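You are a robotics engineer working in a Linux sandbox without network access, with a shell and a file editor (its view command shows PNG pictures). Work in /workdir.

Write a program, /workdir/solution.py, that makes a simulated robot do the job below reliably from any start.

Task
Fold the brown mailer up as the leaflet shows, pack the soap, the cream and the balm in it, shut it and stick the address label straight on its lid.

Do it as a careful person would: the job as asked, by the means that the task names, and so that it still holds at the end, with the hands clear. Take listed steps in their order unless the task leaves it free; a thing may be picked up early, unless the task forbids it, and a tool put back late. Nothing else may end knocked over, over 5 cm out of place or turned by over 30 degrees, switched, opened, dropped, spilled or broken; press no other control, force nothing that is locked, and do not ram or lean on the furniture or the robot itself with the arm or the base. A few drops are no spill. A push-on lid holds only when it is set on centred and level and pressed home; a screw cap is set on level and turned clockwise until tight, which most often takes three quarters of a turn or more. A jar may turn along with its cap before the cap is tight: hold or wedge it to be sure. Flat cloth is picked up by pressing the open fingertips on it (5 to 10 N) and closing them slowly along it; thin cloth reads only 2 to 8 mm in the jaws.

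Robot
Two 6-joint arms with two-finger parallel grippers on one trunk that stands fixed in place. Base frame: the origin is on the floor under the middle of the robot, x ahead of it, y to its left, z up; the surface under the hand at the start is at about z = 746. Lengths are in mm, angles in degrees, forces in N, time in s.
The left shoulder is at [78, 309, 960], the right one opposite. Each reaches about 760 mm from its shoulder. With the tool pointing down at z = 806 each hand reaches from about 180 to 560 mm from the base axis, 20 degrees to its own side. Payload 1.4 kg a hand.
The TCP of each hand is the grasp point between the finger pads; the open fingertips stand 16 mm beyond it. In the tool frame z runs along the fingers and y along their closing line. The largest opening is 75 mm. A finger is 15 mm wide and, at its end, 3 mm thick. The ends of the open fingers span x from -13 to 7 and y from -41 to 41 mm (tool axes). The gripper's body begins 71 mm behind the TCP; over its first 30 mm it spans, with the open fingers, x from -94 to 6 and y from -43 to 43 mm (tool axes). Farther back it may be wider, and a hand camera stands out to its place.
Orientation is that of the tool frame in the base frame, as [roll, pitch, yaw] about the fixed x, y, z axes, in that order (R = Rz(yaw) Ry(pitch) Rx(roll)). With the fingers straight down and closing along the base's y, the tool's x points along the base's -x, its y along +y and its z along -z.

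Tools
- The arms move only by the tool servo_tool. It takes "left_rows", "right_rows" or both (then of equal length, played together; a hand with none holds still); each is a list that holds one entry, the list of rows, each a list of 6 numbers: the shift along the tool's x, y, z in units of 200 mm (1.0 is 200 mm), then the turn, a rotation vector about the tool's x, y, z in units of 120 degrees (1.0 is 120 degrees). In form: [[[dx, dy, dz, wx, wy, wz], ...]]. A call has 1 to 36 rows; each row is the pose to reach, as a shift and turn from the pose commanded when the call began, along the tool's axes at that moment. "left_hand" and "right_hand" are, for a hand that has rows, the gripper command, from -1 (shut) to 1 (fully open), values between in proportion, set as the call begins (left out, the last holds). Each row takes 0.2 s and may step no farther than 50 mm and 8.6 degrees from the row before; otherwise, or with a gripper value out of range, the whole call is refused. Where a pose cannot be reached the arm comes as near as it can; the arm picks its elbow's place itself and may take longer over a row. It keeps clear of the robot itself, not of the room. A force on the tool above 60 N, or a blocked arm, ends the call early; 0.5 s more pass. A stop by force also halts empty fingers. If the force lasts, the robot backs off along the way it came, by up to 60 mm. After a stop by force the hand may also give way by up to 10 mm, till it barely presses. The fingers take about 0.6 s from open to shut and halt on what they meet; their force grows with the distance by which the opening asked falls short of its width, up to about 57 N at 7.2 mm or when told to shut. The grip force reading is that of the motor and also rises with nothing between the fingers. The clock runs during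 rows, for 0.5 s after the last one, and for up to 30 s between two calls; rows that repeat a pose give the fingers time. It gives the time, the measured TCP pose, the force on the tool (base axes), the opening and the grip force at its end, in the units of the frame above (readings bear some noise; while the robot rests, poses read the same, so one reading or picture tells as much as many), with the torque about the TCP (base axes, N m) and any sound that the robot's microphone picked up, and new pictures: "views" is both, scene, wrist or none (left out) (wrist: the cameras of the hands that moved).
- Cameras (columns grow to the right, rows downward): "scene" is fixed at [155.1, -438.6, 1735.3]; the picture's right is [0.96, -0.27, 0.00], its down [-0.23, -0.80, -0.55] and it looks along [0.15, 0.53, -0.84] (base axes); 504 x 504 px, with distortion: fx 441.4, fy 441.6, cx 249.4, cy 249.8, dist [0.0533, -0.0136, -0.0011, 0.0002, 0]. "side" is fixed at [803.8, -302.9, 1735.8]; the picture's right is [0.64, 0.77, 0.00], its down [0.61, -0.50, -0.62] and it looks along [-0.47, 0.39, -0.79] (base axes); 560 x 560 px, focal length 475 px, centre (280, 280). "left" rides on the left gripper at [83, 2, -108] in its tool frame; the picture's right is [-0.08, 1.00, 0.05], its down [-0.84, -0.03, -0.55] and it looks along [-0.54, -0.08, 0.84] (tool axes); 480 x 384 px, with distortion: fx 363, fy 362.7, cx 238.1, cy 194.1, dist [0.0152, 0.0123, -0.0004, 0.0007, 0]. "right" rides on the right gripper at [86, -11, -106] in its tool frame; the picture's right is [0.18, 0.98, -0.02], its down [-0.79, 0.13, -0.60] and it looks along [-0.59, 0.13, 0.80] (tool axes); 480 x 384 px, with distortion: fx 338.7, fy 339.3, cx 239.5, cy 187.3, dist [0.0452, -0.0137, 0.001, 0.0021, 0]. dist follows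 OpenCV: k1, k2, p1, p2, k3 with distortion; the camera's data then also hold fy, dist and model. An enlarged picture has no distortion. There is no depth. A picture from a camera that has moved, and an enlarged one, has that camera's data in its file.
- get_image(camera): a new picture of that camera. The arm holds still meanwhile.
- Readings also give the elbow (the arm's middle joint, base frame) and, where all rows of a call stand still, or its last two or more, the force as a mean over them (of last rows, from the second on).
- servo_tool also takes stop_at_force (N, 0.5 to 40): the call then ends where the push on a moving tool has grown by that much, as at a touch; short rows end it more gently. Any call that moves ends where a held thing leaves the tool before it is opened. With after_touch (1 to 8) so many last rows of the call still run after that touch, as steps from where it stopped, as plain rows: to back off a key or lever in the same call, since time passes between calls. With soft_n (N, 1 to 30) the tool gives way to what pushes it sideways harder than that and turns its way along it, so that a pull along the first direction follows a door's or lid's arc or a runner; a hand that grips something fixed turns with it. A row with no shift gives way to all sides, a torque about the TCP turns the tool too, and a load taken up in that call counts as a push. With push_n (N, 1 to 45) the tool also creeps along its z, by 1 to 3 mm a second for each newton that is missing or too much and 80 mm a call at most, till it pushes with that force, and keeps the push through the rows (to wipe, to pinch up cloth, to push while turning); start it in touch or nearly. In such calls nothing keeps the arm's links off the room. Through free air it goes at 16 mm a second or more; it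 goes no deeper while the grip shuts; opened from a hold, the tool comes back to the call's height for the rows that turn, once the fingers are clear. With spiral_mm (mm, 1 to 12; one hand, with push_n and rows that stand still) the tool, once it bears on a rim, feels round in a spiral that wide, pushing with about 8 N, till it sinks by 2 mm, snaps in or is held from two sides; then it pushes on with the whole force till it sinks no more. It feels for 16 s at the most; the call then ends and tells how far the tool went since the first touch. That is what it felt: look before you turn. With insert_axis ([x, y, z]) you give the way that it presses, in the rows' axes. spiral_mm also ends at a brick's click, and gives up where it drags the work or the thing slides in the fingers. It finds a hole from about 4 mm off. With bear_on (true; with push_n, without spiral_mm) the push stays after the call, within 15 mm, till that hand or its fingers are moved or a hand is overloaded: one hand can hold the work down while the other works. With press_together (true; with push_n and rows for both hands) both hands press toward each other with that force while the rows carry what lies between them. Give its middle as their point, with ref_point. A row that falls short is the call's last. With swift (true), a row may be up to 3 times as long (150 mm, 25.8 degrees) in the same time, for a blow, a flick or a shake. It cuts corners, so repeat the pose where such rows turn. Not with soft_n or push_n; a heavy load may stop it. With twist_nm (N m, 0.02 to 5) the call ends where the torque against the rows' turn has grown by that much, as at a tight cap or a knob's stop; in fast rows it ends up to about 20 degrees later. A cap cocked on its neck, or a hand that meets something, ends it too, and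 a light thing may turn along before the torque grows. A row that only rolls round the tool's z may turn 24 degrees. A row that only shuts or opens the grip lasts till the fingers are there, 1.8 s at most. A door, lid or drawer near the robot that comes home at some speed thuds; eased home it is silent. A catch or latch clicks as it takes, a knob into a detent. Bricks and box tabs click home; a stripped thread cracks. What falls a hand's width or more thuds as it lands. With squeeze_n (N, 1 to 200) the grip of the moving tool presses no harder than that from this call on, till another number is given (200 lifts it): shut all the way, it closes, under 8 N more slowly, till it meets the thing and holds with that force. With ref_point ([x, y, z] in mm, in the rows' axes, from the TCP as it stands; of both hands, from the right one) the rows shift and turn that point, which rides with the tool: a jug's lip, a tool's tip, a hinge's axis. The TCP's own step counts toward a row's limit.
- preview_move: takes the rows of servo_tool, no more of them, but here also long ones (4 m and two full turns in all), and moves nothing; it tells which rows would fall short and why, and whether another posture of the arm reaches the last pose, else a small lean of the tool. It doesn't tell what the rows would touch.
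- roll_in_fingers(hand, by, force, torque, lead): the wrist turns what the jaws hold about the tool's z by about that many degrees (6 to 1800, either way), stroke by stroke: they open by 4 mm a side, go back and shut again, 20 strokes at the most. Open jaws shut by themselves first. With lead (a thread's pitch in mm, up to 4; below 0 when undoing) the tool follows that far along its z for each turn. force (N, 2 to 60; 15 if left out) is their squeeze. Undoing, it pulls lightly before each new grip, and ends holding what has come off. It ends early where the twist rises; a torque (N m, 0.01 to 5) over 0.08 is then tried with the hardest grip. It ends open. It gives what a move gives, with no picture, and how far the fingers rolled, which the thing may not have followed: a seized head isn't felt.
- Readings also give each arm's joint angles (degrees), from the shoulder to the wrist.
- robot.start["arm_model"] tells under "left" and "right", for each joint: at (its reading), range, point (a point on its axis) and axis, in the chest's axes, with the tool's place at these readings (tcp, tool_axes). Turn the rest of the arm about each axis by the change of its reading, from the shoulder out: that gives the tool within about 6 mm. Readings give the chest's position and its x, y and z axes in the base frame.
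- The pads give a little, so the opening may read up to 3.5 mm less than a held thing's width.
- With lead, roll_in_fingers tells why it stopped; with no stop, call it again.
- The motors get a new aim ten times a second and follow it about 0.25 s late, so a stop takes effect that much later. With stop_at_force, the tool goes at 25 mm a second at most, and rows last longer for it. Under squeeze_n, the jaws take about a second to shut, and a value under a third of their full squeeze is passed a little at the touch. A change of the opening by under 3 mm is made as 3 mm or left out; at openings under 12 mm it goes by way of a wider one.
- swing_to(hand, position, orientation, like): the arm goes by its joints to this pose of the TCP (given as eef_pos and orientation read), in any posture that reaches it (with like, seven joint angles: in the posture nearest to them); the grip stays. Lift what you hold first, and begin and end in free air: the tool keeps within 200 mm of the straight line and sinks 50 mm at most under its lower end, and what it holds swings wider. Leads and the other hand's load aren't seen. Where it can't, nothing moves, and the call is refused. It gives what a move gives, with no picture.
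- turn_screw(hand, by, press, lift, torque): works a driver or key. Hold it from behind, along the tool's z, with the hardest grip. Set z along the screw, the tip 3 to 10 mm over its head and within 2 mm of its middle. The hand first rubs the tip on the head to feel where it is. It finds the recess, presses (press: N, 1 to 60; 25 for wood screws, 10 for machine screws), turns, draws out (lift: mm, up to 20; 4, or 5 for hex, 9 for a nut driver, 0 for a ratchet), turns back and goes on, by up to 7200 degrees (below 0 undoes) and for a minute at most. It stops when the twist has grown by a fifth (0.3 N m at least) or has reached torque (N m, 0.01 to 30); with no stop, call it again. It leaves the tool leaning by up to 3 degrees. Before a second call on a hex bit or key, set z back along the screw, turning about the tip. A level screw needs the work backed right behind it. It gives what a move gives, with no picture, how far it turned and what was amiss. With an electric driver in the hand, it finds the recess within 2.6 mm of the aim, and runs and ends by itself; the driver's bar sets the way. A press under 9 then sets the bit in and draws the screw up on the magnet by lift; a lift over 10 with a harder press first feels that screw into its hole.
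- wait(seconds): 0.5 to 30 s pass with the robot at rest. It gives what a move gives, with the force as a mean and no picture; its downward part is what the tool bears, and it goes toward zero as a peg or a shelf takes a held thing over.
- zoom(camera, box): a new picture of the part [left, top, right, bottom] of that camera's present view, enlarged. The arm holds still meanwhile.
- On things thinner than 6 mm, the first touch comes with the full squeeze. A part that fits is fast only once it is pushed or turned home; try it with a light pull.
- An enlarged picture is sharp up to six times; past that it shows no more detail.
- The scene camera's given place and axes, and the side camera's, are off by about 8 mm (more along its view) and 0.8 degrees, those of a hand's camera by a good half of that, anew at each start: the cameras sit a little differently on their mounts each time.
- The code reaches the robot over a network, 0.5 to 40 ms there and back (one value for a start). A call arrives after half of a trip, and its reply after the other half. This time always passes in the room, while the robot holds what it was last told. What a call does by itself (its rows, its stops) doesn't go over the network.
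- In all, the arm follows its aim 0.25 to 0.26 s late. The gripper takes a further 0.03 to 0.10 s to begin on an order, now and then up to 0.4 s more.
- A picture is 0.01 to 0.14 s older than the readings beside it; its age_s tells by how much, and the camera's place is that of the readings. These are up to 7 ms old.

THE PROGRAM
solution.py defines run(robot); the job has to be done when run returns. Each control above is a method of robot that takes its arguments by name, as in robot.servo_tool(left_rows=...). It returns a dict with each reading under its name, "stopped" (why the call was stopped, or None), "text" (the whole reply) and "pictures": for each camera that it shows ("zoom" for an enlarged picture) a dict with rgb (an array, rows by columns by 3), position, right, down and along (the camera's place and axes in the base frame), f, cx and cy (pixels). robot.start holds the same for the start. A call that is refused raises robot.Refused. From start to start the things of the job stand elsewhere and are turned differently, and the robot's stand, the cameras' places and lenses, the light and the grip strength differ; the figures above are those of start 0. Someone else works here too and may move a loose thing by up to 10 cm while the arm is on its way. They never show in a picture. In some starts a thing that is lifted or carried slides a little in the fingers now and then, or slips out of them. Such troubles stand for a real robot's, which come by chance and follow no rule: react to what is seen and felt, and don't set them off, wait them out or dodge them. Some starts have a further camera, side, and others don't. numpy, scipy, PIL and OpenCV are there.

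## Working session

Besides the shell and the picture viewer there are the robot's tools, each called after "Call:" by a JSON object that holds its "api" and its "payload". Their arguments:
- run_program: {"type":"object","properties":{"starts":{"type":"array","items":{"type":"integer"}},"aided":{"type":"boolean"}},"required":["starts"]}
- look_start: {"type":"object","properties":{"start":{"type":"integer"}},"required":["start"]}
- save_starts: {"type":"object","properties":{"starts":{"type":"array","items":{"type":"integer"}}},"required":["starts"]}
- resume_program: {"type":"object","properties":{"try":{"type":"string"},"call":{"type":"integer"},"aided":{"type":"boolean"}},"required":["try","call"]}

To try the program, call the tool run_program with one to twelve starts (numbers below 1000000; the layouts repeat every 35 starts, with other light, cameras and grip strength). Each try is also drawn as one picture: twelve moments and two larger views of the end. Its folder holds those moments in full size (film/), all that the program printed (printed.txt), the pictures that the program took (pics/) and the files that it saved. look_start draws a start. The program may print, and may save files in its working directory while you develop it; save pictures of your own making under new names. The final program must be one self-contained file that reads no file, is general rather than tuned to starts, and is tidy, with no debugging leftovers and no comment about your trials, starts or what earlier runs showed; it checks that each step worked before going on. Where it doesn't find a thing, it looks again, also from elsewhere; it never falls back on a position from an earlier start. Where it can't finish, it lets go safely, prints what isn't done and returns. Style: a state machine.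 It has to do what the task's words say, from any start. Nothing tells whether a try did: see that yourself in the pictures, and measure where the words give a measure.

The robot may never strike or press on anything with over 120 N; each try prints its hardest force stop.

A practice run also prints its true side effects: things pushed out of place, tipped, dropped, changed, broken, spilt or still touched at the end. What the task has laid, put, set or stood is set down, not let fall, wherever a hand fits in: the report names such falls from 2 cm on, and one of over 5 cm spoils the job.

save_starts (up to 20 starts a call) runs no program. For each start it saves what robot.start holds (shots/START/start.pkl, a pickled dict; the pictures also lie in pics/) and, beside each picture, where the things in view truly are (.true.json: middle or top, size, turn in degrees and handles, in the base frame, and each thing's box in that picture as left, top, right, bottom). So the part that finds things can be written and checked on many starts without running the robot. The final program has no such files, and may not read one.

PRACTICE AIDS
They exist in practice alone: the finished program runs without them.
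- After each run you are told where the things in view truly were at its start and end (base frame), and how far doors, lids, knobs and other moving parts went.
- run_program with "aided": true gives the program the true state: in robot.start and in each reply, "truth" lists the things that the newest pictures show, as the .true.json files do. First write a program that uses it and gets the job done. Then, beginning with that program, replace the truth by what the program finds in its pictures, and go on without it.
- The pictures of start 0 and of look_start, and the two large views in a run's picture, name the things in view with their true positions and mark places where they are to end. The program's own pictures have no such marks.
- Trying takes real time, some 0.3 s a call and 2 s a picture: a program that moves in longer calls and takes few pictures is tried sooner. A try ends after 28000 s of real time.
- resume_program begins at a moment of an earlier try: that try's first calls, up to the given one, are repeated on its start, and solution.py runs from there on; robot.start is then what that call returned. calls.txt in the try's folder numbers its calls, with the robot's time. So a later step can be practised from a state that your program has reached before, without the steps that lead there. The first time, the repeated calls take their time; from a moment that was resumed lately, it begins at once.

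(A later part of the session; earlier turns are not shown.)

```bash
cd /workdir && cat > /tmp/e1.py <<'EOF'
import sys; sys.path.insert(0,'tools')
from ed import *
between('src/h_walls.py','    def pry(self, hand):','    def tip_up(self):','''    def pry(self, hand):
        """Get a fingertip under the side flap: bear on its edge and carry that up until the crease gives, then slide in."""
        arm, way, opening = self.arms[hand], SIGN[hand], 50
        rim, spot = self.flap_rim(hand, -2), vec(0, way * opening / 2, TIP[2])
        inward = -rim[:3, 1]

        def at(out, up, tilt):
            return fork(rim, way, opening, tilt, 0, out, up + 1.9 * math.sin(math.radians(tilt)))

        def astray():
            return apply(arm.pose, spot) - apply(arm.goal, spot)

        def table():
            self.rig.press(hand, -3 * EZ, 2)
            return astray()[2] + 0.3

        for _ in range(3 * (self.face(hand + " inner", (0, way * INNER_END, 0))[0][2] < 9)):
            self.go(hand, at(7, 22, 12), opening, [at(7, 0, 12)], 40)
            z = table()
            steps = ([(7, 0.6, 0, 0), (5, 0.6, 0, 0), (3, 0.6, 0, 0), (1, 0.6, 1, 0)] + [(-0.5, 0.6, 2, 0)] * 2
                     + [(-0.5, 0, 2.5, -4)] * 2 + [(-0.5, 0, 4.5, -1)] * 2 + [(-0.5, k, 4.5, 0.3) for k in (3, 6, 9)])
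            arc = [self.flap_rim(hand, -2, a, min(1.3 * a, 20)) for a in (4, 6, 8.5, 11, 14, 17, 20, 22, 22)]
            self.rig.play({hand: [at(out, z + up, 12) for out, up, _, _ in steps]
                           + [shifted(at(-0.5, z, 12), (r - rim)[:3, 3]) for r in arc]}, None,
                          {hand: [push * inward + lift * EZ for _, _, push, lift in steps]
                           + [r[:3, :3] @ vec(0, -4.5, 0.4) for r in arc]})
            st(self, "rubbed", hand, spot)  # TRACE
            if astray() @ arc[-1][:3, 1] > -11:
                self.rig.call("wait", seconds=2)
                st(self, "rubbed", hand, spot)  # TRACE
                self.rig.line(hand, [at(12, 60, 20)])
                break
        self.go(hand, at(9, 25, 45), opening, [at(7, 0, 45)], 50)
        z = table()
        st(self, "set", hand, spot)  # TRACE
        self.rig.play({hand: [at(out, z, 45) for out in (7, 5, 2, -1, -4, -7)]}, None,
                      {hand: [0 * inward, inward, 2 * inward - 0.3 * EZ]})
        st(self, "wedged", hand, spot)  # TRACE

''')
sub('src/h_walls.py','''        self.place = turned
        self.rig.grip(hand, 30)
        self.rig.line(hand, [backed(self.arms[hand].goal, 50)])
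''','''        self.place = turned
        self.hold("right", -88, [-45], 14)
        self.rig.grip(hand, 30)
        self.rig.line(hand, [backed(self.arms[hand].goal, 65)])
''')
sub('src/h_walls.py','''        self.angles["bottom"] = 22
''','''        self.angles.update(bottom=22, front=0)
''')
sub('src/h_walls.py','''        """Prop the lid on the left fingers, press the bottom down and swing the back wall upright."""
''','''        """Prop the lid on the left fingers, press the bottom down and swing the back wall upright."""
        if "right" not in self.holds:
            self.hold("right", -88, [-45], 14, [{"bottom": 22, "front": 0}])
            self.angles.update(bottom=22, front=0)
            self.look("left", "lid", "left wing")
''')
sub('src/h_walls.py','''        self.hold("right", -88, [-45], 12)
''','')
sub('src/n_job.py','''        self.tip_up()
        self.look("left", "lid", "left wing")
        return ("prop",) if self.angles["bottom"] > 8 else ("tip",)
''','''        self.tip_up()
        self.look("left", "lid", "left wing")
        return ("prop",) if self.angles["bottom"] > 8 else ("align",)
''')
EOF
python3 /tmp/e1.py; cat tools/ed.py; cat src/g_sight.py
```

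```text
def sub(f,a,b,n=1):
    f=f if '/' in f else '/workdir/src/'+f+'.py'
    s=open(f).read(); assert a in s,(f,a); open(f,'w').write(s.replace(a,b) if n==0 else s.replace(a,b,n))
def between(f,a,b,new):
    f=f if '/' in f else '/workdir/src/'+f+'.py'
    s=open(f).read(); i=s.index(a); j=s.index(b,i) if b else len(s); open(f,'w').write(s[:i]+new+s[j:])
from f_moves import *  # DEV


# ---------------------------------------------------------------- finding things
# Colours are taken relative to the blank's brown, which cancels each camera's cast.

BOARD, CARTON_HEIGHT, FEEDER_HEIGHT = 6.0, 18.5, 75.0
CARTONS = {"cream": vec(97, 30), "balm": vec(70, 22), "soap": vec(82, 48)}
LABEL = vec(57, 38, 0)
CORNERS = np.array([(x, y, z) for x in (1, -1) for y in (1, -1) for z in (1, -1)], float)


def corners(block):
    return apply(block.place, CORNERS * block.half)


def coloured(view, tint, name, brightness=0.25):
    """The pixels that have this thing's colour."""
    light, red, yellow = np.moveaxis(cv2.GaussianBlur(view.layers, (0, 0), 0.7) - tint, -1, 0)
    mask = {"soap": (red < -0.35) & (yellow > -0.18), "cream": (yellow < -0.42) & (red < -0.22), "balm": red > 0.13,
            "paper": (light > brightness) & (yellow < -0.1) & (np.abs(red + 0.16) < 0.1)}[name]
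    return (mask & (view.free > 0.99)).astype(np.uint8)


def patches(mask, link):
    """Convex outlines of the largest patches in a mask; gaps up to link pixels are bridged."""
    count, labels = cv2.connectedComponents(cv2.dilate(mask, np.ones((link, link))))
    sizes = np.bincount(labels[mask > 0], minlength=count)
    return [cv2.convexHull(np.argwhere((labels == i) & (mask > 0))[:, ::-1].astype(np.float32))[:, 0]
            for i in np.argsort(-sizes)[:3] if sizes[i] > 60]


def white_patches(view, tint, link):
    """Outlines of white patches, the brightest first."""
    for brightness in (0.6, 0.42, 0.25, 0.1):
        yield from patches(cv2.morphologyEx(coloured(view, tint, "paper", brightness), cv2.MORPH_OPEN, np.ones((3, 3))), link)


def fit_carton(view, tint, name):
    """The carton whose outline matches a patch of its colour, if one shows whole."""
    clear = cv2.erode(view.free, np.ones((5, 5)), borderValue=0)
    ways = np.array([polar(1, a) for a in range(0, 360, 10)]).T

    def carton(x):
        return Block(placed(*x[:3], BOARD + CARTON_HEIGHT / 2), vec(*x[3:], CARTON_HEIGHT) / 2)

    for hull in patches(coloured(view, tint, name), 9):
        if sample(clear, hull).min() < 0.99:
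            continue
        flat = view.on_plane(hull, view.pose, BOARD + CARTON_HEIGHT / 2)
        middle, size, yaw = cv2.minAreaRect(flat[:, :2].astype(np.float32))
        reach = (hull @ ways).max(0) + 1.3
        fit = least_squares(lambda x: (view.project(corners(carton(x)), view.pose) @ ways).max(0) - reach,
                            np.r_[middle, yaw + 90 * (size[1] > size[0]), CARTONS[name]], loss="soft_l1", max_nfev=30)
        if (np.abs(fit.x[3:] - CARTONS[name]) < 3 + 0.15 * CARTONS[name]).all() and fit.fun.std() < 2:
            return carton(fit.x)
    return None


def fit_board(view, cartons):
    """The board under the cartons: the rectangle round them that stands out best from the table."""
    free = view.free.copy()
    for carton in cartons:
        cv2.fillConvexPoly(free, cv2.convexHull(view.project(corners(carton), view.pose).astype(np.int32)), 0)
    free, red = cv2.erode(free, np.ones((11, 11)), borderValue=0), cv2.GaussianBlur(view.layers[..., 1], (0, 0), 1.5)
    middle, steps = np.mean([c.place[:2, 3] for c in cartons], 0), np.arange(-200, 201, 2.0)

    def span(yaw, length, width):
        px = view.project(apply(placed(*middle, yaw), plan_grid((-200, -width / 3), (201, width / 3), 2, BOARD)), view.pose)
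        rise = (np.clip(np.gradient(sample(red, px), axis=1), -0.02, 0.02) * (sample(free, px) > 0.99)).sum(0)
        size, centre = steps - steps[:, None], (steps + steps[:, None]) / 2
        score = rise[:, None] - rise - 0.1 * ((size / length - 1) / 0.09) ** 4 - 0.1 * (centre / 60) ** 2
        return score.max(), centre.flat[score.argmax()], size.flat[score.argmax()] / 2

    fits = {yaw: np.array([span(yaw, 272, 150), span(yaw + 90, 150, 272)]).T for yaw in range(0, 180, 2)}
    yaw = max(fits, key=lambda k: fits[k][0].sum())
    return Block(placed(*middle, yaw) @ frame(p=(*fits[yaw][1], 0)), vec(*fits[yaw][2], BOARD - 4))


def label_rim():
    """Points along the label's edges and their outward normals, in the label's frame."""
    parts = [(LABEL * (n + k * np.cross(EZ, n)), n) for n in (EX, -EX, EY, -EY) for k in np.linspace(-0.85, 0.85, 18)]
    return map(np.array, zip(*parts))


def fit_label(view, tint, height):
    """The label's place, if it shows lying at about this height."""
    points, normals = label_rim()
    for hull in white_patches(view, tint, 3):
        middle, size, yaw = cv2.minAreaRect(view.on_plane(hull, view.pose, height)[:, :2].astype(np.float32))
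        if np.abs(np.sort(size) - 2 * LABEL[1::-1] - 4).max() > 20:
            continue
        place = placed(*middle, wrap(yaw + 90 * (size[1] > size[0]), 180), height)

        def measure(x, spread):
            px, outside = (view.project(apply(place @ placed(*x), p), view.pose) for p in (points, points + normals))
            across = unit(outside - px)
            offsets, values, free = profiles(view, px, across, np.ceil(2.5 * spread + 3))
            white = np.exp(values[..., 0] - tint[0]) - 2 * values[..., 2]
            fall = -ndimage.gaussian_filter1d(white, 1.5, axis=1, order=1) * ndimage.minimum_filter1d(free, 9, axis=1)
            offset, strength = peaks(offsets, fall / 0.06, spread)
            found = px + offset[:, None] * across
            return (lambda y: ((view.project(apply(place @ placed(*y), points), view.pose) - found) * across).sum(1),
                    np.clip(strength - 0.4, 0, 1))

        x, _, misfit, weight = refine(np.zeros(4), (20, 20, 15, 2), measure, (10, 7, 5, 3, 2, 1.5))
        if ((np.abs(misfit) < 2) & (weight > 0)).mean() > 0.65:
            return Block(place @ placed(*x), LABEL)
    return None


def fit_leaflet(view, tint, beyond):
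    """A block for the leaflet's stand: its foot is the near edge of a large white patch."""
    for hull in white_patches(view, tint, 7):
        rim = np.vstack([np.linspace(a, b, 2 + int(np.linalg.norm(b - a) / 3)) for a, b in zip(hull, np.roll(hull, 1, 0))])
        rim = view.on_plane(rim[view.rays(rim, view.pose)[:, 2] < -0.2], view.pose, 0)
        if cv2.contourArea(hull) < 8000 or not len(rim) or rim[:, 0].min() < beyond:
            continue
        turned = {yaw: rim @ rot(EZ, yaw) for yaw in range(-24, 25)}
        feet = {yaw: p[p[:, 0] < p[:, 0].min() + 5] for yaw, p in turned.items()}
        yaw = max(feet, key=lambda k: np.ptp(feet[k][:, 1]))
        if np.ptp(feet[yaw][:, 1]) > 150:
            return Block(placed(0, 0, yaw) @ frame(p=feet[yaw].mean(0) + 98 * EX), vec(100, 300, 220))
    return None


class Looker(Mover):
    """Finds things with the hands' cameras, from one viewpoint after another."""

    def views(self, hand, spots):
        """Pictures of each (points, way toward the camera, distance) that the hand can look at."""
        for points, way, distance in spots:
            try:
                view = self.peer(hand, self.lookout(hand, points, vec(*way), distance))
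            except Failure as trouble:
                note("no view:", trouble)  # TRACE
                continue
            yield view

    def beside(self, side):
        """Spots that cover the table on one side of the mailer."""
        x, y = self.place[:2, 3]
        return [(CORNERS * (110, 110, 0) + ((x + 420) / 2 + dx, 0.6 * y + SIGN[side] * dy, 20), (-0.15 - dx / 400, 0, 1), 440)
                for dx, dy in ((0, 390), (90, 330), (-80, 470), (80, 500), (-80, 300), (0, 560), (150, 420), (0, 220))]

    def around(self, block, distance):
        """Spots for a close look at a thing, and for wider ones in case it has been moved."""
        return [(corners(block) + (dx, dy, 0), (-0.15, -dy / 300, 1), k * distance)
                for dx, dy, k in ((0, 0, 1), (0, 0, 1.6), (50, 60, 1.6), (-50, -60, 1.6))]

    def find_cartons(self, names, spots):
        missing = set(names)
        for view in self.views("left", spots):
            for name in set(CARTONS) - set(self.packed):
                carton = fit_carton(view, self.arms["left"].tint, name)
                if carton:
                    self.obstacles[name] = carton
                    missing.discard(name)
                    check(self, name, carton)  # TRACE
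            if not missing:
                return
        raise Failure(f"the {' and the '.join(sorted(missing))} cannot be found")

    def find_board(self):
        cartons = [self.obstacles[name] for name in CARTONS]
        whole = Block(frame(p=np.mean([c.place[:3, 3] for c in cartons], 0)), vec(120, 120, 0))
        view = next(self.views("left", self.around(whole, 440)), None) or self.rig.picture("left")
        self.obstacles["board"] = fit_board(view, cartons)
        check(self, "order board", self.obstacles["board"])  # TRACE

    def find_label(self, spots):
        for view in self.views("right", spots):
            label = fit_label(view, self.arms["right"].tint, FEEDER_HEIGHT)
            if label:
                self.label = self.obstacles["label"] = label
                self.obstacles["feeder"] = Block(label.place @ frame(p=(28, 0, -40)), vec(58, 60, 37))
                self.obstacles["right"] = Block(placed(400, label.place[1, 3] - 430, 0), vec(400, 300, 85))
                check(self, "address label", label)  # TRACE
                return
        raise Failure("the label cannot be found")

    def find_leaflet(self, hand):
        rear = apply(self.place, cut_edges({})[0])[:, 0].max()
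        middle = vec(max(rear, 620), self.place[1, 3] / 2, 0)
        spots = [(middle + CORNERS * (50, 170, 0) + (dx, dy, 0), (-1, 0.3 * SIGN[hand], 1.3), 480)
                 for dx, dy in ((80, 0), (140, 0), (80, -120), (80, 120))]
        for view in self.views(hand, spots):
            leaflet = fit_leaflet(view, self.arms[hand].tint, rear - 90)
            if leaflet:
                self.obstacles["leaflet"] = leaflet
                note("leaflet", apply(leaflet.place, (-100, 0, 0)), heading_of(leaflet.place), "rear", rear)  # TRACE
                return
        raise Failure("the leaflet cannot be found")

    def look(self, hand=None, *panels):
        """Measure the mailer's place and folds. The free hand, if there is one, gets a good view of these panels."""
        rims = [apply(self.panel(n), np.pad(PANELS[n].outline, ((0, 0), (0, 1)))) for n in ("bottom", "front", *panels)]
        if hand:
            ways = [self.place[:3, :3] @ (x, SIGN[hand] * y, 1) for x, y in ((-0.5, 0.7), (-0.5, 0), (0.2, 0.7))]
            next(self.views(hand, [(np.vstack(rims), way, 330) for way in ways]), None)
        true_look(self, hand, panels)  # TRACE
```

```bash
cd /workdir && grep -E "slide|look|FAIL" runs/067_start133/notes.txt | head -24 | cut -c1-170; echo; grep -E "slide" runs/067_start105/notes.txt | head -8 | cut -c1-170; cat tools/data.py | head -60
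```

```text
[72 111s] look [ 0. -0. -0.] TRUE 
[72 111s] slide left 120/8/180 0.29
[73 115s] slide right 150/16/180 0.27
[76 122s] slide [-1.1  1.   0. ] l at [-81.  154.    2.7] err [15.9 -2.8  2. ] F [ 5.9 -1.5  0.8] w 0.00 TRUE box[458, 65, 748] yaw-19 tilt0
[76 122s] slide [ 0.  -1.5  0. ] r at [  53.6 -113.2    3.1] err [-4.7 18.3  1.3] F [ 0.7 -1.1  1.2] w 0.00 TRUE 
[77 123s] slide [-2.   1.8  0. ] l at [-116.9  154.     2.4] err [12.3 -2.1  1.8] F [0.9 0.5 1.5] w 0.00 TRUE 
[77 123s] slide [ 1.3 -1.5  0. ] r at [  53.9 -112.6    4. ] err [-9.1 -3.7  2.3] F [3.3 1.9 2.6] w 0.00 TRUE 
[78 124s] slide [-2.7  2.2  0. ] l at [-131.6  151.6    1.8] err [8.2 0.4 1.2] F [ 3.1 -0.7  2.3] w 0.00 TRUE box[458, 66, 748] yaw-19 tilt0
[78 124s] slide [ 3.  -1.1  0. ] r at [  57.3 -108.3    4.7] err [-14.2  -9.4   2.9] F [3.5 2.  7.3] w 0.00 TRUE 
[79 125s] slide [-3.   2.4  0. ] l at [-133.4  152.2    1.8] err [6.4 0.9 1.2] F [ 1.4 -1.1  2.5] w 0.00 TRUE 
[79 125s] slide [ 3.  -0.6  0. ] r at [  59.2 -108.8    4.8] err [-12.3  -9.9   3.1] F [-7.4 -4.8  5.2] w 0.00 TRUE 
[86 133s] look [ 19. -32. -19.] TRUE 
[86 133s] slide left 120/8/180 0.29
[87 137s] slide right 150/16/180 0.27
[90 144s] slide [-1.1  0.8  0. ] l at [-80.6 153.1   2.7] err [16.2 -1.9  2. ] F [ 6.3 -0.1 -0.2] w 0.00 TRUE box[453, 68, 748] yaw-20 tilt0
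[90 144s] slide [ 0.  -1.2  0. ] r at [  56.6 -116.6    2.7] err [-4.8 15.1  1. ] F [-3.3 -2.6  2. ] w 0.00 TRUE 
[91 145s] slide [-1.6  1.6  0. ] l at [-119.1  148.7    2.1] err [ 9.4 -3.1  1.5] F [4.  0.4 2. ] w 0.00 TRUE 
[91 145s] slide [ 1.6 -1.1  0. ] r at [  58.4 -115.5    3.8] err [-12.3  -7.3   2.1] F [-2.4 -0.9  2.9] w 0.00 TRUE 
[92 146s] slide [-2.4  1.9  0. ] l at [-129.5  146.5    1.8] err [8.9 1.2 1.2] F [0.  0.3 3.4] w 0.00 TRUE box[454, 69, 748] yaw-20 tilt0
[92 146s] slide [ 3. -1.  0.] r at [  68.5 -104.1    4.2] err [-13.1  -6.9   2.5] F [-8.7 -4.7  5.8] w 0.00 TRUE 
[93 147s] slide [-3.   2.2  0. ] l at [-130.2  146.1    1.8] err [8.2 0.7 1.2] F [0.2 0.1 3.8] w 0.00 TRUE 
[93 147s] slide [ 3.  -0.8  0. ] r at [  69.6 -103.8    4.9] err [-12.   -6.5   3.2] F [-3.  -0.7  5.1] w 0.00 TRUE 
[100 155s] look [ 15. -29. -20.] TRUE 
[100 155s] slide left 120/8/180 0.29

[74 101s] slide left 120/8/180 0.29
[75 105s] slide right 120/8/180 0.29
[78 112s] slide [ 1.  -0.8  0. ] l at [ 72.5 130.8  -0.3] err [-11.9   9.2  -1. ] F [-3.9  4.5  3.9] w 0.00 TRUE box[391, 85, 747] yaw8 tilt0
[78 112s] slide [-0.3 -0.3  0. ] r at [ -72.7 -159.3    1.4] err [5.6 3.3 0.7] F [ 1.8  0.8 -0.2] w 0.00 TRUE 
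[79 113s] slide [ 2.  -1.7  0. ] l at [ 84.8 111.8   0.1] err [-12.3  10.6  -0.6] F [1.2 3.3 3.6] w 0.00 TRUE box[395, 71, 747] yaw3 tilt0
[79 113s] slide [-0.7 -0.6  0. ] r at [ -81.7 -166.5    0.9] err [5.3 3.1 0.2] F [-1.2 -1.6  2.5] w 0.00 TRUE 
[80 114s] slide [ 2.9 -2.6  0. ] l at [ 86.7 109.7  -0.2] err [-10.4   8.5  -0.8] F [2.1 5.7 6.7] w 0.00 TRUE box[396, 70, 747] yaw3 tilt0
[80 114s] slide [-1.  -0.9  0. ] r at [ -82.4 -166.9    1.1] err [4.5 2.7 0.4] F [-2.8 -2.9  1.4] w 0.00 TRUE 
"""offline access to logged pictures with the program's own classes"""
import sys,pickle,os,glob,numpy as np,json,time
sys.path.insert(0,'/workdir/tools')
from sheet import sheet
src='\n'.join(l for f in sorted(glob.glob('/workdir/src/[a-z]_*.py')) for l in open(f).read().split('\n') if not l.endswith('# DEV'))
open('/tmp/all.py','w').write(src); G={'__name__':'sol','CHECKPOINT':''}; exec(compile(src,'/tmp/all.py','exec'),G)
globals().update({k:v for k,v in G.items() if k!='__name__'}); thaw=G['_thaw']
def load(run): return pickle.load(open(glob.glob(f'/workdir/runs/{run}')[0]+'/log.pkl','rb'))
def job_of(run,k=0,cls='Labeller'):
    f=sorted(glob.glob(f'/workdir/runs/{run}/ck_*.pkl'),key=lambda f:int(f.split('_')[-1][:-4]))[k]
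    c=G.get('Job',G[cls]); job=c.__new__(c); job.__dict__.update(thaw(pickle.load(open(f,'rb'))[1])); job.arms=job.rig.arms; return job
def view_of(job,e):
    for h,a in job.arms.items(): a.q,a.slack,a.opening=e['q'][h]
    (c,p),=e['reply']['pictures'].items()
    if c in HANDS: return c,job.arms[c].view(p)
    v=View(p); c=min(e['fixed'],key=lambda k:np.linalg.norm(e['fixed'][k][:2,3]-v.pose[:2,3])); v.pose=job.rig.fixed[c].pose; return c,v
def pics(L): return [e for e in L if e['reply'].get('pictures')]
def all_truth(L):
    T={}
    for e in L:
        for t in e['reply'].get('truth',[]): T.setdefault(t['name'],t)
    return T
def work_from_true(job,T):
    m=T['brown mailer']; return job.place@inv(placed(*m['centre'][:2],m['yaw']+90,m['centre'][2]-1.5))
```

```bash
cd /workdir && cat > /tmp/t.py <<'EOF'
import sys; sys.path.insert(0,'tools')
from data import *
for run,ns in (('067_start133',(73,74,75,76,87,88,89,90)),('067_start105',(75,76,77,78))):
  L=load(run)
  for e in L:
    if e['n'] in ns:
        m=inv(e['place'])
        print(e['n'],*[(h[0],apply(m@e['pose'][h],TIP),apply(m@e['goal'][h],TIP),np.array(e['reply'][h+'_contact_force'])) for h in HANDS])
  T=all_truth(L)
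  for k in T:
    if 'mailer ' not in k: print(k,T[k]['centre'],T[k]['size'],T[k]['yaw'])
EOF
python3 /tmp/t.py | sed 's/array//g'; grep calibrated runs/067_start133/notes.txt | cut -c1-330
```

```text
73 ('l', ([-73.9, 167.8,   1.5]), ([-73.5, 166.5,   0.7]), ([-0.9,  0.5,  3.6])) ('r', ([ -57.1, -545.3,  214.7]), ([ -58. , -545.4,  212.9]), ([ 0.6, -0.7,  0.9]))
74 ('l', ([-73.9, 167.8,   1.8]), ([-73.5, 166.5,   0.7]), ([-0.3, -0.2,  1.1])) ('r', ([  72.5, -166.2,    1.6]), ([  73.5, -166.5,    1.7]), ([1. , 0.3, 1.3]))
75 ('l', ([-66.1, 148.3,   1.7]), ([-64.5, 150.5,   0.7]), ([-2.2,  0.8,  1.5])) ('r', ([  64.3, -152.6,    0. ]), ([  64.5, -150.5,    1.7]), ([-2.2, -2.9,  2.9]))
76 ('l', ([-81. , 154. ,   2.7]), ([-96.9, 156.8,   0.7]), ([ 5.9, -1.5,  0.8])) ('r', ([  53.6, -113.2,    3.1]), ([  58.4, -131.5,    1.7]), ([ 0.7, -1.1,  1.2]))
87 ('l', ([-73.4, 166.9,   1.6]), ([-73.5, 166.5,   0.7]), ([-0.1,  0.9,  4.9])) ('r', ([ -33.1, -548.4,  213.7]), ([ -32.3, -548. ,  212.9]), ([-1. ,  0.8, -0.1]))
88 ('l', ([-73.4, 166.9,   1.8]), ([-73.5, 166.5,   0.7]), ([ 0.2, -0.1,  2.3])) ('r', ([  72.8, -166.9,    1.9]), ([  73.5, -166.5,    1.7]), ([0.5, 0.4, 0.4]))
89 ('l', ([-65.4, 150.9,   1.6]), ([-64.5, 150.5,   0.7]), ([-1.9,  2.1,  0.9])) ('r', ([  63.6, -148.1,    0.7]), ([  64.5, -150.5,    1.7]), ([ 2.4, -0.9,  2. ]))
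90 ('l', ([-80.6, 153.1,   2.7]), ([-96.8, 155. ,   0.7]), ([ 6.3, -0.1, -0.2])) ('r', ([  56.6, -116.6,    2.7]), ([  61.5, -131.7,    1.7]), ([-3.3, -2.6,  2. ]))
brown mailer [464.0, 63.0, 748.0] [196.0, 113.0, 3.0] -107.0
soap [465.0, 480.0, 761.0] [78.0, 46.0, 18.0] -60.0
cream [482.0, 564.0, 761.0] [91.0, 28.0, 19.0] 116.0
balm [537.0, 580.0, 760.0] [71.0, 22.0, 17.0] 93.0
address label [467.0, -269.0, 821.0] [76.0, 114.0, 0.0] -47.0
[28 38s] calibrated right [ 1.3  1.4  3.4  1.9  1.6  0.7  2.5  2.   0.4 19.8  1. ] [  0.4  -0.    2.3  -5.9   0.2   1.    0.    0.8  -0.7  -0.4  -0.6  -0.    0.6   0.2   0.2   0.1 -11.1  -6.6   6.7   0.2  -0.9   0.3  -0.3   3.1   1.1  -0.1  -0.7   0.2]
[57 85s] calibrated left [0.2 0.6 0.1 0.5 0.3 0.3 1.4 1.2 0.6 0.9 0.4 0.5 0.8] [-0.2  1.6 -0.3  0.9 -0.3 -2.1  0.1  0.1 -0.2 -0.2 -0.5 -0.   0.7  0.2  0.2  0.1  3.6 -4.6  3.9 -0.3 -1.5  0.2  2.7  3.7 -3.9 -0.3 -0.1  0.1]Traceback (most recent call last):
  File "/tmp/t.py", line 11, in <module>
    if 'mailer ' not in k: print(k,T[k]['centre'],T[k]['size'],T[k]['yaw'])
                                                  ~~~~^^^^^^^^
KeyError: 'size'
```

```bash
cd /workdir && grep -E "leaflet|board|CHECKPOINT align" runs/067_start106/notes.txt runs/067_start137/notes.txt runs/067_start133/notes.txt | cut -c1-200; cat > /tmp/t.py <<'EOF'
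import sys,re; sys.path.insert(0,'tools')
from data import *
ims=[]
for run,key in (('067_start106','leaflet'),('067_start137','order board')):
  L=load(run); n=int([l for l in open(f'runs/{run}/notes.txt') if key in l][0][1:].split()[0])
  job=job_of(run,1)
  e=[e for e in pics(L) if e['n']<=n][-1]
  c,v=view_of(job,e); im=v.rgb.copy()
  b=job.obstacles['leaflet' if key=='leaflet' else 'board']
  P=corners(b); P=P[P[:,2]>0] if key!='leaflet' else apply(b.place,np.array([(-100,y,0) for y in (-150,150)]))
  cv2.polylines(im,[cv2.convexHull(v.project(P,v.pose).astype(np.int32))],True,(255,0,0),1)
  ims.append(im)
  if key=='leaflet':
    for h in white_patches(v,job.arms['left'].tint,7): cv2.polylines(im,[h.astype(np.int32)],True,(0,255,0),1)
cv2.imwrite('view/a.png',np.hstack(ims)[...,::-1])
EOF
python3 /tmp/t.py
```

```text
runs/067_start106/notes.txt:[63 91s] leaflet [ 708.8 -217.3    0. ] 23.00 rear 670.85
runs/067_start106/notes.txt:[71 101s] found order board [473.1 397.2] err [ 1.  -5.6 -3.5 -1. ] [-1. -1.]
runs/067_start106/notes.txt:[71 101s] == CHECKPOINT align TRUE box[385, 10, 761] yaw-20 tilt0
runs/067_start106/notes.txt:[140 200s] == CHECKPOINT align TRUE box[323, -65, 761] yaw-4 tilt0
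runs/067_start137/notes.txt:[59 88s] leaflet [874.4  -7.3   0. ] 3.00 rear 717.69
runs/067_start137/notes.txt:[63 94s] found order board [423.4 451.7] err [-109.6   21.7   -3.5   73. ] [-16. -21.]
runs/067_start137/notes.txt:[63 94s] == CHECKPOINT align TRUE box[474, 44, 752] yaw-53 tilt0
runs/067_start133/notes.txt:[59 88s] leaflet [769.  162.8  -0. ] 1.00 rear 755.71
runs/067_start133/notes.txt:[67 107s] found order board [499.1 544.3] err [-1.9  1.3 -2.5  1. ] [2. 2.]
runs/067_start133/notes.txt:[67 107s] == CHECKPOINT align TRUE box[464, 63, 748] yaw-17 tilt0
runs/067_start133/notes.txt:[129 200s] == CHECKPOINT align TRUE 
```

View /workdir/view/a.png

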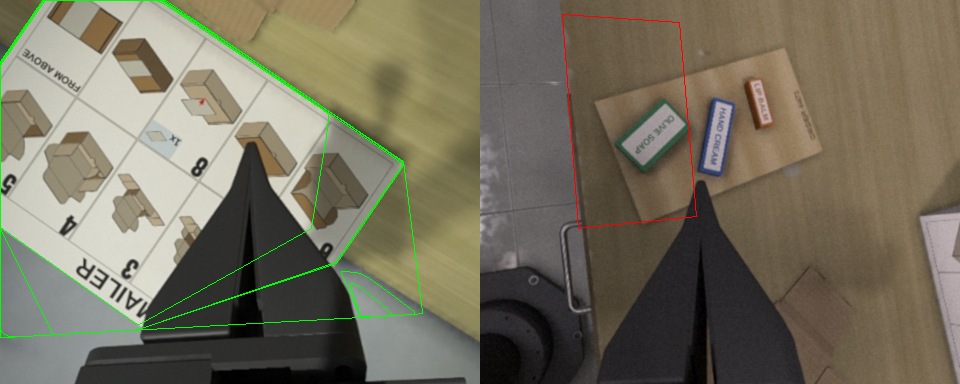

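```bash
cd /workdir && cat > /tmp/t.py <<'EOF'
import sys,re; sys.path.insert(0,'tools')
from data import *
run='067_start106'
L=load(run); job=job_of(run,1)
for e in pics(L):
  if 57<e['n']<=63:
    c,v=view_of(job,e); print(e['n'],v.pose[:3,3],v.pose[:3,:3].T.round(2).tolist())
for h in list(white_patches(v,job.arms['left'].tint,7))[:1]: print(np.c_[h,v.on_plane(h,v.pose,0)[:,:2]].round().astype(int).tolist())
EOF
python3 /tmp/t.py; ls runs/067_start106/ runs/067_start106/film | head -30
```

```text
59 [323.   97.4 177.2] [[0.32, 0.94, -0.11], [0.47, -0.06, 0.88], [0.82, -0.34, -0.46]]
61 [252.4  87.9 213.9] [[-0.05, 1.0, -0.0], [0.92, 0.05, 0.38], [0.38, 0.02, -0.93]]
63 [408.6 147.3 305.6] [[-0.1, 0.86, -0.5], [0.54, 0.47, 0.7], [0.84, -0.2, -0.51]]
[[328, 118, 718, 104], [326, 136, 745, 110], [311, 228, 949, 143], [139, 324, 3468, -637], [137, 324, 3546, -669], [135, 323, 3567, -692], [132, 321, 3569, -721], [122, 314, 3556, -815], [63, 272, 3431, -1359], [0, 227, 3282, -1927], [0, 65, 983, -543], [44, 1, 756, -323], [45, 0, 753, -320], [156, 0, 671, -121], [163, 3, 671, -112], [319, 107, 709, 91], [327, 113, 712, 101], [328, 114, 712, 102]]
runs/067_start106/:
calls.txt
ck_0.pkl
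ck_140.pkl
ck_71.pkl
film
film.png
log.pkl
notes.txt
pics
printed.txt
solution.py

runs/067_start106/film:
00_0s.png
01_18s.png
02_34s.png
03_59s.png
04_80s.png
05_97s.png
06_119s.png
07_142s.png
08_171s.png
09_216s.png
10_258s.png
11_288s.png
```

```bash
cd /workdir && cat > /tmp/e1.py <<'EOF'
import sys; sys.path.insert(0,'tools')
from ed import *
sub('g_sight','''    for hull in white_patches(view, tint, 7):
        rim = np.vstack([np.linspace(a, b, 2 + int(np.linalg.norm(b - a) / 3)) for a, b in zip(hull, np.roll(hull, 1, 0))])
        rim = view.on_plane(rim[view.rays(rim, view.pose)[:, 2] < -0.2], view.pose, 0)
''','''    clear = cv2.erode(view.free, np.ones((5, 5)), borderValue=0)
    for hull in white_patches(view, tint, 7):
        rim = np.vstack([np.linspace(a, b, 2 + int(np.linalg.norm(b - a) / 3)) for a, b in zip(hull, np.roll(hull, 1, 0))])
        rim = view.on_plane(rim[(view.rays(rim, view.pose)[:, 2] < -0.2) & (sample(clear, rim) > 0.99)], view.pose, 0)
''')
sub('g_sight','''        score = rise[:, None] - rise - 0.1 * ((size / length - 1) / 0.09) ** 4 - 0.1 * (centre / 60) ** 2
''','''        score = rise[:, None] - rise - 0.1 * ((size / length - 1) / 0.09) ** 4 - 0.1 * (centre / 60) ** 2
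        score -= 10 * sum(np.abs((c.place[:2, 3] - middle) @ polar(1, yaw) - centre) > size / 2 - 10 for c in cartons)
''')
sub('f_moves','2.0 * (nook[2] == 0)','3.5 * (nook[2] == 0)')
EOF
python3 /tmp/e1.py; cat > /tmp/t.py <<'EOF'
import sys,re; sys.path.insert(0,'tools')
from data import *
for run in sorted(glob.glob('runs/06[67]_*')):
  run=run[5:]
  try: L=load(run); job=job_of(run,1)
  except Exception as x: continue
  T=all_truth(L); out=[run]
  for key in ('leaflet','order board'):
    l=[l for l in open(f'runs/{run}/notes.txt') if key in l]
    if not l: continue
    n=int(l[0][1:].split()[0])
    c,v=view_of(job,[e for e in pics(L) if e['n']<=n][-1])
    if key=='leaflet':
        b=fit_leaflet(v,job.arms['left'].tint,500); out+=[b and apply(b.place,(-100,0,0))[:2], b and round(heading_of(b.place))]
    else:
        b=fit_board(v,[job.obstacles[k] for k in CARTONS]); t=T[key]; P=job.W@placed(*t['centre'][:2],t['yaw']+90,0); out+=[np.r_[(b.place-P)[:2,3],wrap(heading_of(b.place)-heading_of(P),180)]]
  print(*out)
EOF
python3 /tmp/t.py; cat exp/a.py; X=a tools/mm 0 3 7 12 28 2>&1 | tail -8 | cut -c1-200
```

```text
066_start105 [696.4  98. ] -3
066_start106 [ 704.2 -192.2] 22
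066_start108 [772.  117.2] 1
066_start113 [732. -79.] -7
066_start115 [781.2  47.6] -1
066_start117 [ 836.9 -107.5] -7
066_start120 [804.5 -77.8] -8
066_start127 [727.2 245.1] 3
066_start133 [770.  158.3] 1
066_start31 [746.2 -38.4] -4
067_start105 [694.7 102.2] -4 [ 2.3 -4.7 -1. ]
067_start106 [ 696.1 -174.3] 23 [ 1.  -5.6 -1. ]
067_start108 [771.8 215.4] 0 [-4.4 -3.1 -1. ]
067_start113 [746.9 -88.9] -7 [ 6.9 -9.1  1. ]
067_start117 [822.9 -76.2] -7 [ -1.4 -17.9   1. ]
067_start120 [801.5 -79.8] -8 [-4.2  0.9  0. ]
067_start133 [769.  159.6] 1 [-1.9  1.3  1. ]
067_start137 [874.4  -7.3] 3 [-38.8  -7.1 -13. ]
def main(robot):
    DEV['until']=('front',); job=revive(Job,robot); job.run()
0 [ 15. 400. 70.] -> front 
3 [ 26.4 380. 95. ] -> front 
7 [ 2.4 385. -15. ] -> front 
12 [ 1.7 430. -75. ] -> front 
28 [ 29.8 435. 95. ] -> front 
```

```bash
cd /workdir && cat > /tmp/e1.py <<'EOF'
import sys; sys.path.insert(0,'tools')
from ed import *
sub('g_sight','''        yaw = max(feet, key=lambda k: np.ptp(feet[k][:, 1]))
        if np.ptp(feet[yaw][:, 1]) > 150:
''','''        lengths = {yaw: 8 * len(np.unique(foot[:, 1] // 8)) for yaw, foot in feet.items()}
        yaw = max(lengths, key=lengths.get)
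        if lengths[yaw] > 140:
''')
EOF
python3 /tmp/e1.py; python3 /tmp/t.py | cut -c1-40 | paste - - -; python3 tools/build.py exp/job.py
```

```text
066_start105 [696.5 101.7] -4	066_start106 [689.7   4. ] -12	066_start108 [772. 122.] -1
066_start113 [732. -79.] -7	066_start115 [781.2  47.6] -1	066_start117 [ 836.9 -107.5] -7
066_start120 [804.5 -77.8] -8	066_start127 [727.2 245.1] 3	066_start133 [770.  158.3] 1
066_start31 [746.5 -34.6] -5	067_start105 [694.7 102.2] -4 [ 2.3 -4.7	067_start106 [690.1   2.3] -12 [ 1.  -5.
067_start108 [771.8 218.9] -1 [-4.4 -3.1	067_start113 [746.9 -88.9] -7 [ 6.9 -9.1	067_start117 [822.9 -76.2] -7 [ -1.4 -17
067_start120 [801.5 -79.8] -7 [-4.2  0.9	067_start133 [768.9 162.9] 0 [-1.9  1.3 	067_start137 [874.4  -7.3] 3 [-38.8  -7.
```

Call:
{"api": "run_program", "payload": {"starts": [133,113,106], "aided": true}}

```text
start 133: the program ran to its end; ended at 537 s after 315 calls; force stops 0; side effects: order front is still touched; order left side is still touched; order left inner is still touched; order left roll is still touched; picture: runs/068_start133/film.png
truly, at the start (base frame, mm): brown mailer middle [464.0, 63.0, 748.0], turned -107.0 degrees; soap middle [465.0, 480.0, 761.0], turned -60.0 degrees; brown mailer inside top [468.0, 62.0, 749.0], turned -107.0 degrees; cream middle [482.0, 564.0, 761.0], turned 116.0 degrees; balm middle [537.0, 580.0, 760.0], turned 93.0 degrees; address label middle [467.0, -269.0, 821.0], turned -47.0 degrees; teal t-shirt middle [431.0, -494.0, 783.0], its own corners (two of the hem, then the upper outer ends) [[434.0, -573.0, 748.0], [419.0, -500.0, 747.0], [522.0, -440.0, 747.0], [351.0, -551.0, 747.0]], the middle of its top edge [440.0, -409.0, 751.0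], 19% lying open; label feeder middle [486.0, -252.0, 784.0], turned -47.0 degrees; brown mailer right inner wall middle [405.0, -127.0, 748.0], turned to 0.0 degrees (shut 90.0, open 0.0); brown mailer right wall top middle [415.0, -95.0, 748.0], turned to 0.0 degrees (shut 90.0, open 0.0); right drawer of the table middle [461.0, -195.0, 651.0], slid to 32.1 (shut 0.0, open 310.0); washcloth middle [638.0, -445.0, 768.0], its own corners [[629.0, -493.0, 749.0], [696.0, -402.0, 749.0], [602.0, -426.0, 785.0], [548.0, -519.0, 749.0]], 28% lying open; order board middle [500.0, 546.0, 749.0], turned 143.0 degrees; brown mailer right outer wall middle [425.0, -61.0, 748.0], turned to -0.0 degrees (shut 90.0, open 0.0); brown mailer right front ear middle [346.0, -26.0, 748.0], turned to -0.0 degrees (shut 90.0, open 0.0); brown mailer right back ear middle [511.0, -77.0, 748.0], turned to 0.0 degrees (shut 90.0, open 0.0)
truly, at the end (base frame, mm): brown mailer middle [453.0, 109.0, 756.0], turned -91.0 degrees; soap middle [465.0, 480.0, 761.0], turned -60.0 degrees; brown mailer inside top [457.0, 109.0, 757.0], turned -91.0 degrees; cream middle [482.0, 564.0, 761.0], turned 116.0 degrees; balm middle [537.0, 580.0, 760.0], turned 93.0 degrees; address label middle [467.0, -269.0, 821.0], turned -47.0 degrees; brown mailer left inner wall middle [456.0, 195.0, 789.0], turned to 89.7 degrees (shut 90.0, open 0.0); brown mailer left outer wall middle [456.0, 208.0, 787.0], turned to 89.5 degrees (shut 90.0, open 0.0); brown mailer left wall top middle [458.0, 205.0, 819.0], turned to 79.0 degrees (shut 90.0, open 0.0); brown mailer left front ear middle [423.0, 205.0, 788.0], turned to 89.5 degrees (shut 90.0, open 0.0); brown mailer front wall middle [397.0, 111.0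, 790.0], turned to 87.1 degrees (shut 90.0, open 0.0); brown mailer left back ear middle [536.0, 222.0, 776.0], turned to -40.3 degrees (shut 90.0, open 0.0); brown mailer right front ear middle [388.0, -8.0, 790.0], turned to -14.8 degrees (shut 90.0, open 0.0); brown mailer back wall middle [519.0, 109.0, 784.0], turned to 75.5 degrees (shut 90.0, open 0.0); brown mailer left lid wing middle [546.0, 219.0, 865.0], turned to -0.7 degrees (shut 90.0, open 0.0); brown mailer right outer wall middle [451.0, -21.0, 758.0], turned to 0.6 degrees (shut 90.0, open 0.0)
truly, parts that move: brown mailer right inner wall turns from 90 (shut) to 0 (open) degrees: 0 at the start, 0 to 1.2 on the way, 1.2 at the end; brown mailer right wall top turns from 90 (shut) to 0 (open) degrees: 0 at the start, -0.5 to 1.9 on the way, 1.2 at the end; right drawer of the table slides from 0 (shut) to 310 (open) mm: 32.1 at the start, 32.1 to 32.1 on the way, 32.1 at the end; brown mailer right outer wall turns from 90 (shut) to 0 (open) degrees: -0 at the start, -0.2 to 5.7 on the way, 0.6 at the end; brown mailer right front ear turns from 90 (shut) to 0 (open) degrees: -0 at the start, -34.4 to 0.4 on the way, -14.8 at the end; brown mailer right back ear turns from 90 (shut) to 0 (open) degrees: 0 at the start, -76 to 0.2 on the way, -46.5 at the end; brown mailer left front ear turns from 90 (shut) to 0 (open) degrees: -0 at the start, -34.4 to 165.6 on the way, 89.5 at the end; left drawer of the table slides from 0 (shut) to 310 (open) mm: 0 at the start, 0 to 0 on the way, 0 at the end
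align: the blank does not slide to its place
roll left: the tabs of the left wall did not click home

start 113: the program ran to its end; ended at 527 s after 309 calls; force stops 0; side effects: order front is still touched; order left back ear is still touched; order right front ear is still touched; picture: runs/068_start113/film.png
truly, at the start (base frame, mm): brown mailer middle [409.0, -53.0, 744.0], turned -147.0 degrees; soap middle [398.0, 415.0, 758.0], turned -61.0 degrees; brown mailer inside top [411.0, -56.0, 745.0], turned -147.0 degrees; cream middle [438.0, 340.0, 756.0], turned 11.0 degrees; balm middle [492.0, 249.0, 757.0], turned 167.0 degrees; address label middle [341.0, -453.0, 817.0], turned -77.0 degrees; brown mailer right outer wall middle [300.0, -123.0, 744.0], turned to -0.0 degrees (shut 90.0, open 0.0); brown mailer right wall top middle [270.0, -142.0, 744.0], turned to 0.0 degrees (shut 90.0, open 0.0); brown mailer right front ear middle [261.0, -45.0, 744.0], turned to -0.0 degrees (shut 90.0, open 0.0); brown mailer right back ear middle [355.0, -191.0, 744.0], turned to 0.0 degrees (shut 90.0, open 0.0); brown mailer right inner wall middle [242.0, -160.0, 744.0], turned to 0.0 degrees (shut 90.0, open 0.0); brown mailer front wall middle [362.0, 21.0, 744.0], turned to 0.0 degrees (shut 90.0, open 0.0); brown mailer back wall middle [457.0, -127.0, 744.0], turned to -0.0 degrees (shut 90.0, open 0.0); order board middle [455.0, 339.0, 745.0], turned 25.0 degrees; brown mailer right lid wing middle [411.0, -260.0, 744.0], turned to 0.0 degrees (shut 90.0, open 0.0); brown mailer left front ear middle [463.0, 85.0, 744.0], turned to -0.0 degrees (shut 90.0, open 0.0)
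truly, at the end (base frame, mm): brown mailer middle [375.0, -93.0, 744.0], turned -92.0 degrees; soap middle [398.0, 415.0, 758.0], turned -61.0 degrees; brown mailer inside top [379.0, -93.0, 745.0], turned -92.0 degrees; cream middle [438.0, 340.0, 756.0], turned 11.0 degrees; balm middle [492.0, 249.0, 757.0], turned 167.0 degrees; address label middle [341.0, -453.0, 817.0], turned -77.0 degrees; brown mailer left back ear middle [408.0, 1.0, 773.0], turned to 88.7 degrees (shut 90.0, open 0.0); brown mailer left outer wall middle [378.0, 37.0, 744.0], turned to 0.1 degrees (shut 90.0, open 0.0); brown mailer left front ear middle [346.0, 3.0, 773.0], turned to 89.3 degrees (shut 90.0, open 0.0); brown mailer front wall middle [319.0, -92.0, 775.0], turned to 91.0 degrees (shut 90.0, open 0.0); brown mailer right front ear middle [313.0, -212.0, 774.0], turned to -5.6 degrees (shut 90.0, open 0.0); brown mailer left wall top middle [379.0, 72.0, 744.0], turned to 0.2 degrees (shut 90.0, open 0.0); brown mailer left lid wing middle [423.0, 16.0, 861.0], turned to 6.4 degrees (shut 90.0, open 0.0); brown mailer left inner wall middle [380.0, 104.0, 755.0], turned to 20.6 degrees (shut 90.0, open 0.0); brown mailer back wall middle [430.0, -95.0, 775.0], turned to 91.4 degrees (shut 90.0, open 0.0); brown mailer right outer wall middle [371.0, -223.0, 744.0], turned to 0.4 degrees (shut 90.0, open 0.0)
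truly, parts that move: brown mailer right outer wall turns from 90 (shut) to 0 (open) degrees: -0 at the start, -0 to 4.9 on the way, 0.4 at the end; brown mailer right wall top turns from 90 (shut) to 0 (open) degrees: 0 at the start, 0 to 2.6 on the way, 1.2 at the end; brown mailer right front ear turns from 90 (shut) to 0 (open) degrees: -0 at the start, -34.6 to 0.8 on the way, -5.6 at the end; brown mailer right back ear turns from 90 (shut) to 0 (open) degrees: 0 at the start, -50.7 to 0.8 on the way, -27 at the end; brown mailer right inner wall turns from 90 (shut) to 0 (open) degrees: 0 at the start, -0.3 to 1.2 on the way, 1.2 at the end; brown mailer front wall turns from 90 (shut) to 0 (open) degrees: 0 at the start, -0.8 to 150 on the way, 91 at the end; brown mailer back wall turns from 90 (shut) to 0 (open) degrees: -0 at the start, -1.4 to 153.7 on the way, 91.4 at the end; brown mailer right lid wing turns from 90 (shut) to 0 (open) degrees: 0 at the start, 0 to 0 on the way, 0 at the end
roll left: the tabs of the left wall did not click home
roll left: the tabs of the left wall did not click home

start 106: the program ran to its end; ended at 216 s after 140 calls; force stops 0; side effects: order is still touched; picture: runs/068_start106/film.png
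truly, at the start (base frame, mm): brown mailer middle [385.0, 10.0, 761.0], turned -110.0 degrees; soap middle [546.0, 473.0, 775.0], turned 94.0 degrees; brown mailer inside top [389.0, 9.0, 763.0], turned -110.0 degrees; cream middle [470.0, 420.0, 776.0], turned 135.0 degrees; balm middle [429.0, 330.0, 774.0], turned -53.0 degrees; address label middle [335.0, -360.0, 835.0], turned -123.0 degrees; label feeder middle [356.0, -374.0, 797.0], turned -123.0 degrees; brown mailer left front ear middle [344.0, 152.0, 761.0], turned to -0.0 degrees (shut 90.0, open 0.0); teal t-shirt middle [269.0, -564.0, 797.0], its own corners (two of the hem, then the upper outer ends) [[259.0, -643.0, 761.0], [257.0, -569.0, 761.0], [367.0, -526.0, 761.0], [181.0, -607.0, 761.0]], the middle of its top edge [292.0, -482.0, 765.0], 19% lying open; brown mailer left inner wall middle [453.0, 198.0, 761.0], turned to 0.0 degrees (shut 90.0, open 0.0); brown mailer left wall top middle [441.0, 165.0, 761.0], turned to 0.0 degrees (shut 90.0, open 0.0); brown mailer left outer wall middle [429.0, 133.0, 761.0], turned to -0.0 degrees (shut 90.0, open 0.0); brown mailer front wall middle [303.0, 40.0, 761.0], turned to 0.0 degrees (shut 90.0, open 0.0); washcloth middle [481.0, -551.0, 781.0], its own corners [[464.0, -597.0, 763.0], [546.0, -518.0, 763.0], [449.0, -526.0, 799.0], [380.0, -609.0, 763.0]], 28% lying open; brown mailer right inner wall middle [318.0, -177.0, 761.0], turned to 0.0 degrees (shut 90.0, open 0.0); order board middle [483.0, 401.0, 763.0], turned -32.0 degrees
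truly, at the end (base frame, mm): brown mailer middle [386.0, -12.0, 761.0], turned -94.0 degrees; soap middle [546.0, 473.0, 775.0], turned 94.0 degrees; brown mailer inside top [390.0, -13.0, 763.0], turned -94.0 degrees; cream middle [470.0, 420.0, 776.0], turned 135.0 degrees; balm middle [429.0, 330.0, 774.0], turned -53.0 degrees; address label middle [335.0, -360.0, 835.0], turned -123.0 degrees; brown mailer left inner wall middle [399.0, 186.0, 762.0], turned to -0.4 degrees (shut 90.0, open 0.0); brown mailer left wall top middle [397.0, 152.0, 762.0], turned to -0.4 degrees (shut 90.0, open 0.0); brown mailer right outer wall middle [377.0, -142.0, 761.0], turned to 0.0 degrees (shut 90.0, open 0.0); brown mailer left outer wall middle [395.0, 117.0, 762.0], turned to 0.4 degrees (shut 90.0, open 0.0); brown mailer back wall middle [474.0, -18.0, 761.0], turned to 0.0 degrees (shut 90.0, open 0.0); brown mailer front wall middle [298.0, -6.0, 761.0], turned to 0.0 degrees (shut 90.0, open 0.0); brown mailer right back ear middle [464.0, -138.0, 761.0], turned to 0.0 degrees (shut 90.0, open 0.0); brown mailer right front ear middle [291.0, -126.0, 761.0], turned to 0.0 degrees (shut 90.0, open 0.0); brown mailer left back ear middle [480.0, 102.0, 761.0], turned to 0.0 degrees (shut 90.0, open 0.0); brown mailer right wall top middle [375.0, -177.0, 761.0], turned to 0.0 degrees (shut 90.0, open 0.0)
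truly, parts that move: brown mailer left front ear turns from 90 (shut) to 0 (open) degrees: -0 at the start, -0 to -0 on the way, 0 at the end; brown mailer left inner wall turns from 90 (shut) to 0 (open) degrees: 0 at the start, -0.5 to 0 on the way, -0.4 at the end; brown mailer left wall top turns from 90 (shut) to 0 (open) degrees: 0 at the start, -0.6 to 0 on the way, -0.4 at the end; brown mailer left outer wall turns from 90 (shut) to 0 (open) degrees: -0 at the start, -0 to 0.8 on the way, 0.4 at the end; brown mailer front wall turns from 90 (shut) to 0 (open) degrees: 0 at the start, 0 to 0 on the way, 0 at the end; brown mailer right inner wall turns from 90 (shut) to 0 (open) degrees: 0 at the start, 0 to 0 on the way, 0 at the end; brown mailer right wall top turns from 90 (shut) to 0 (open) degrees: 0 at the start, 0 to 0 on the way, 0 at the end; brown mailer right outer wall turns from 90 (shut) to 0 (open) degrees: -0 at the start, -0 to -0 on the way, 0 at the end
tip: the side flap did not come off the table
tip: the side flap did not come off the table
```

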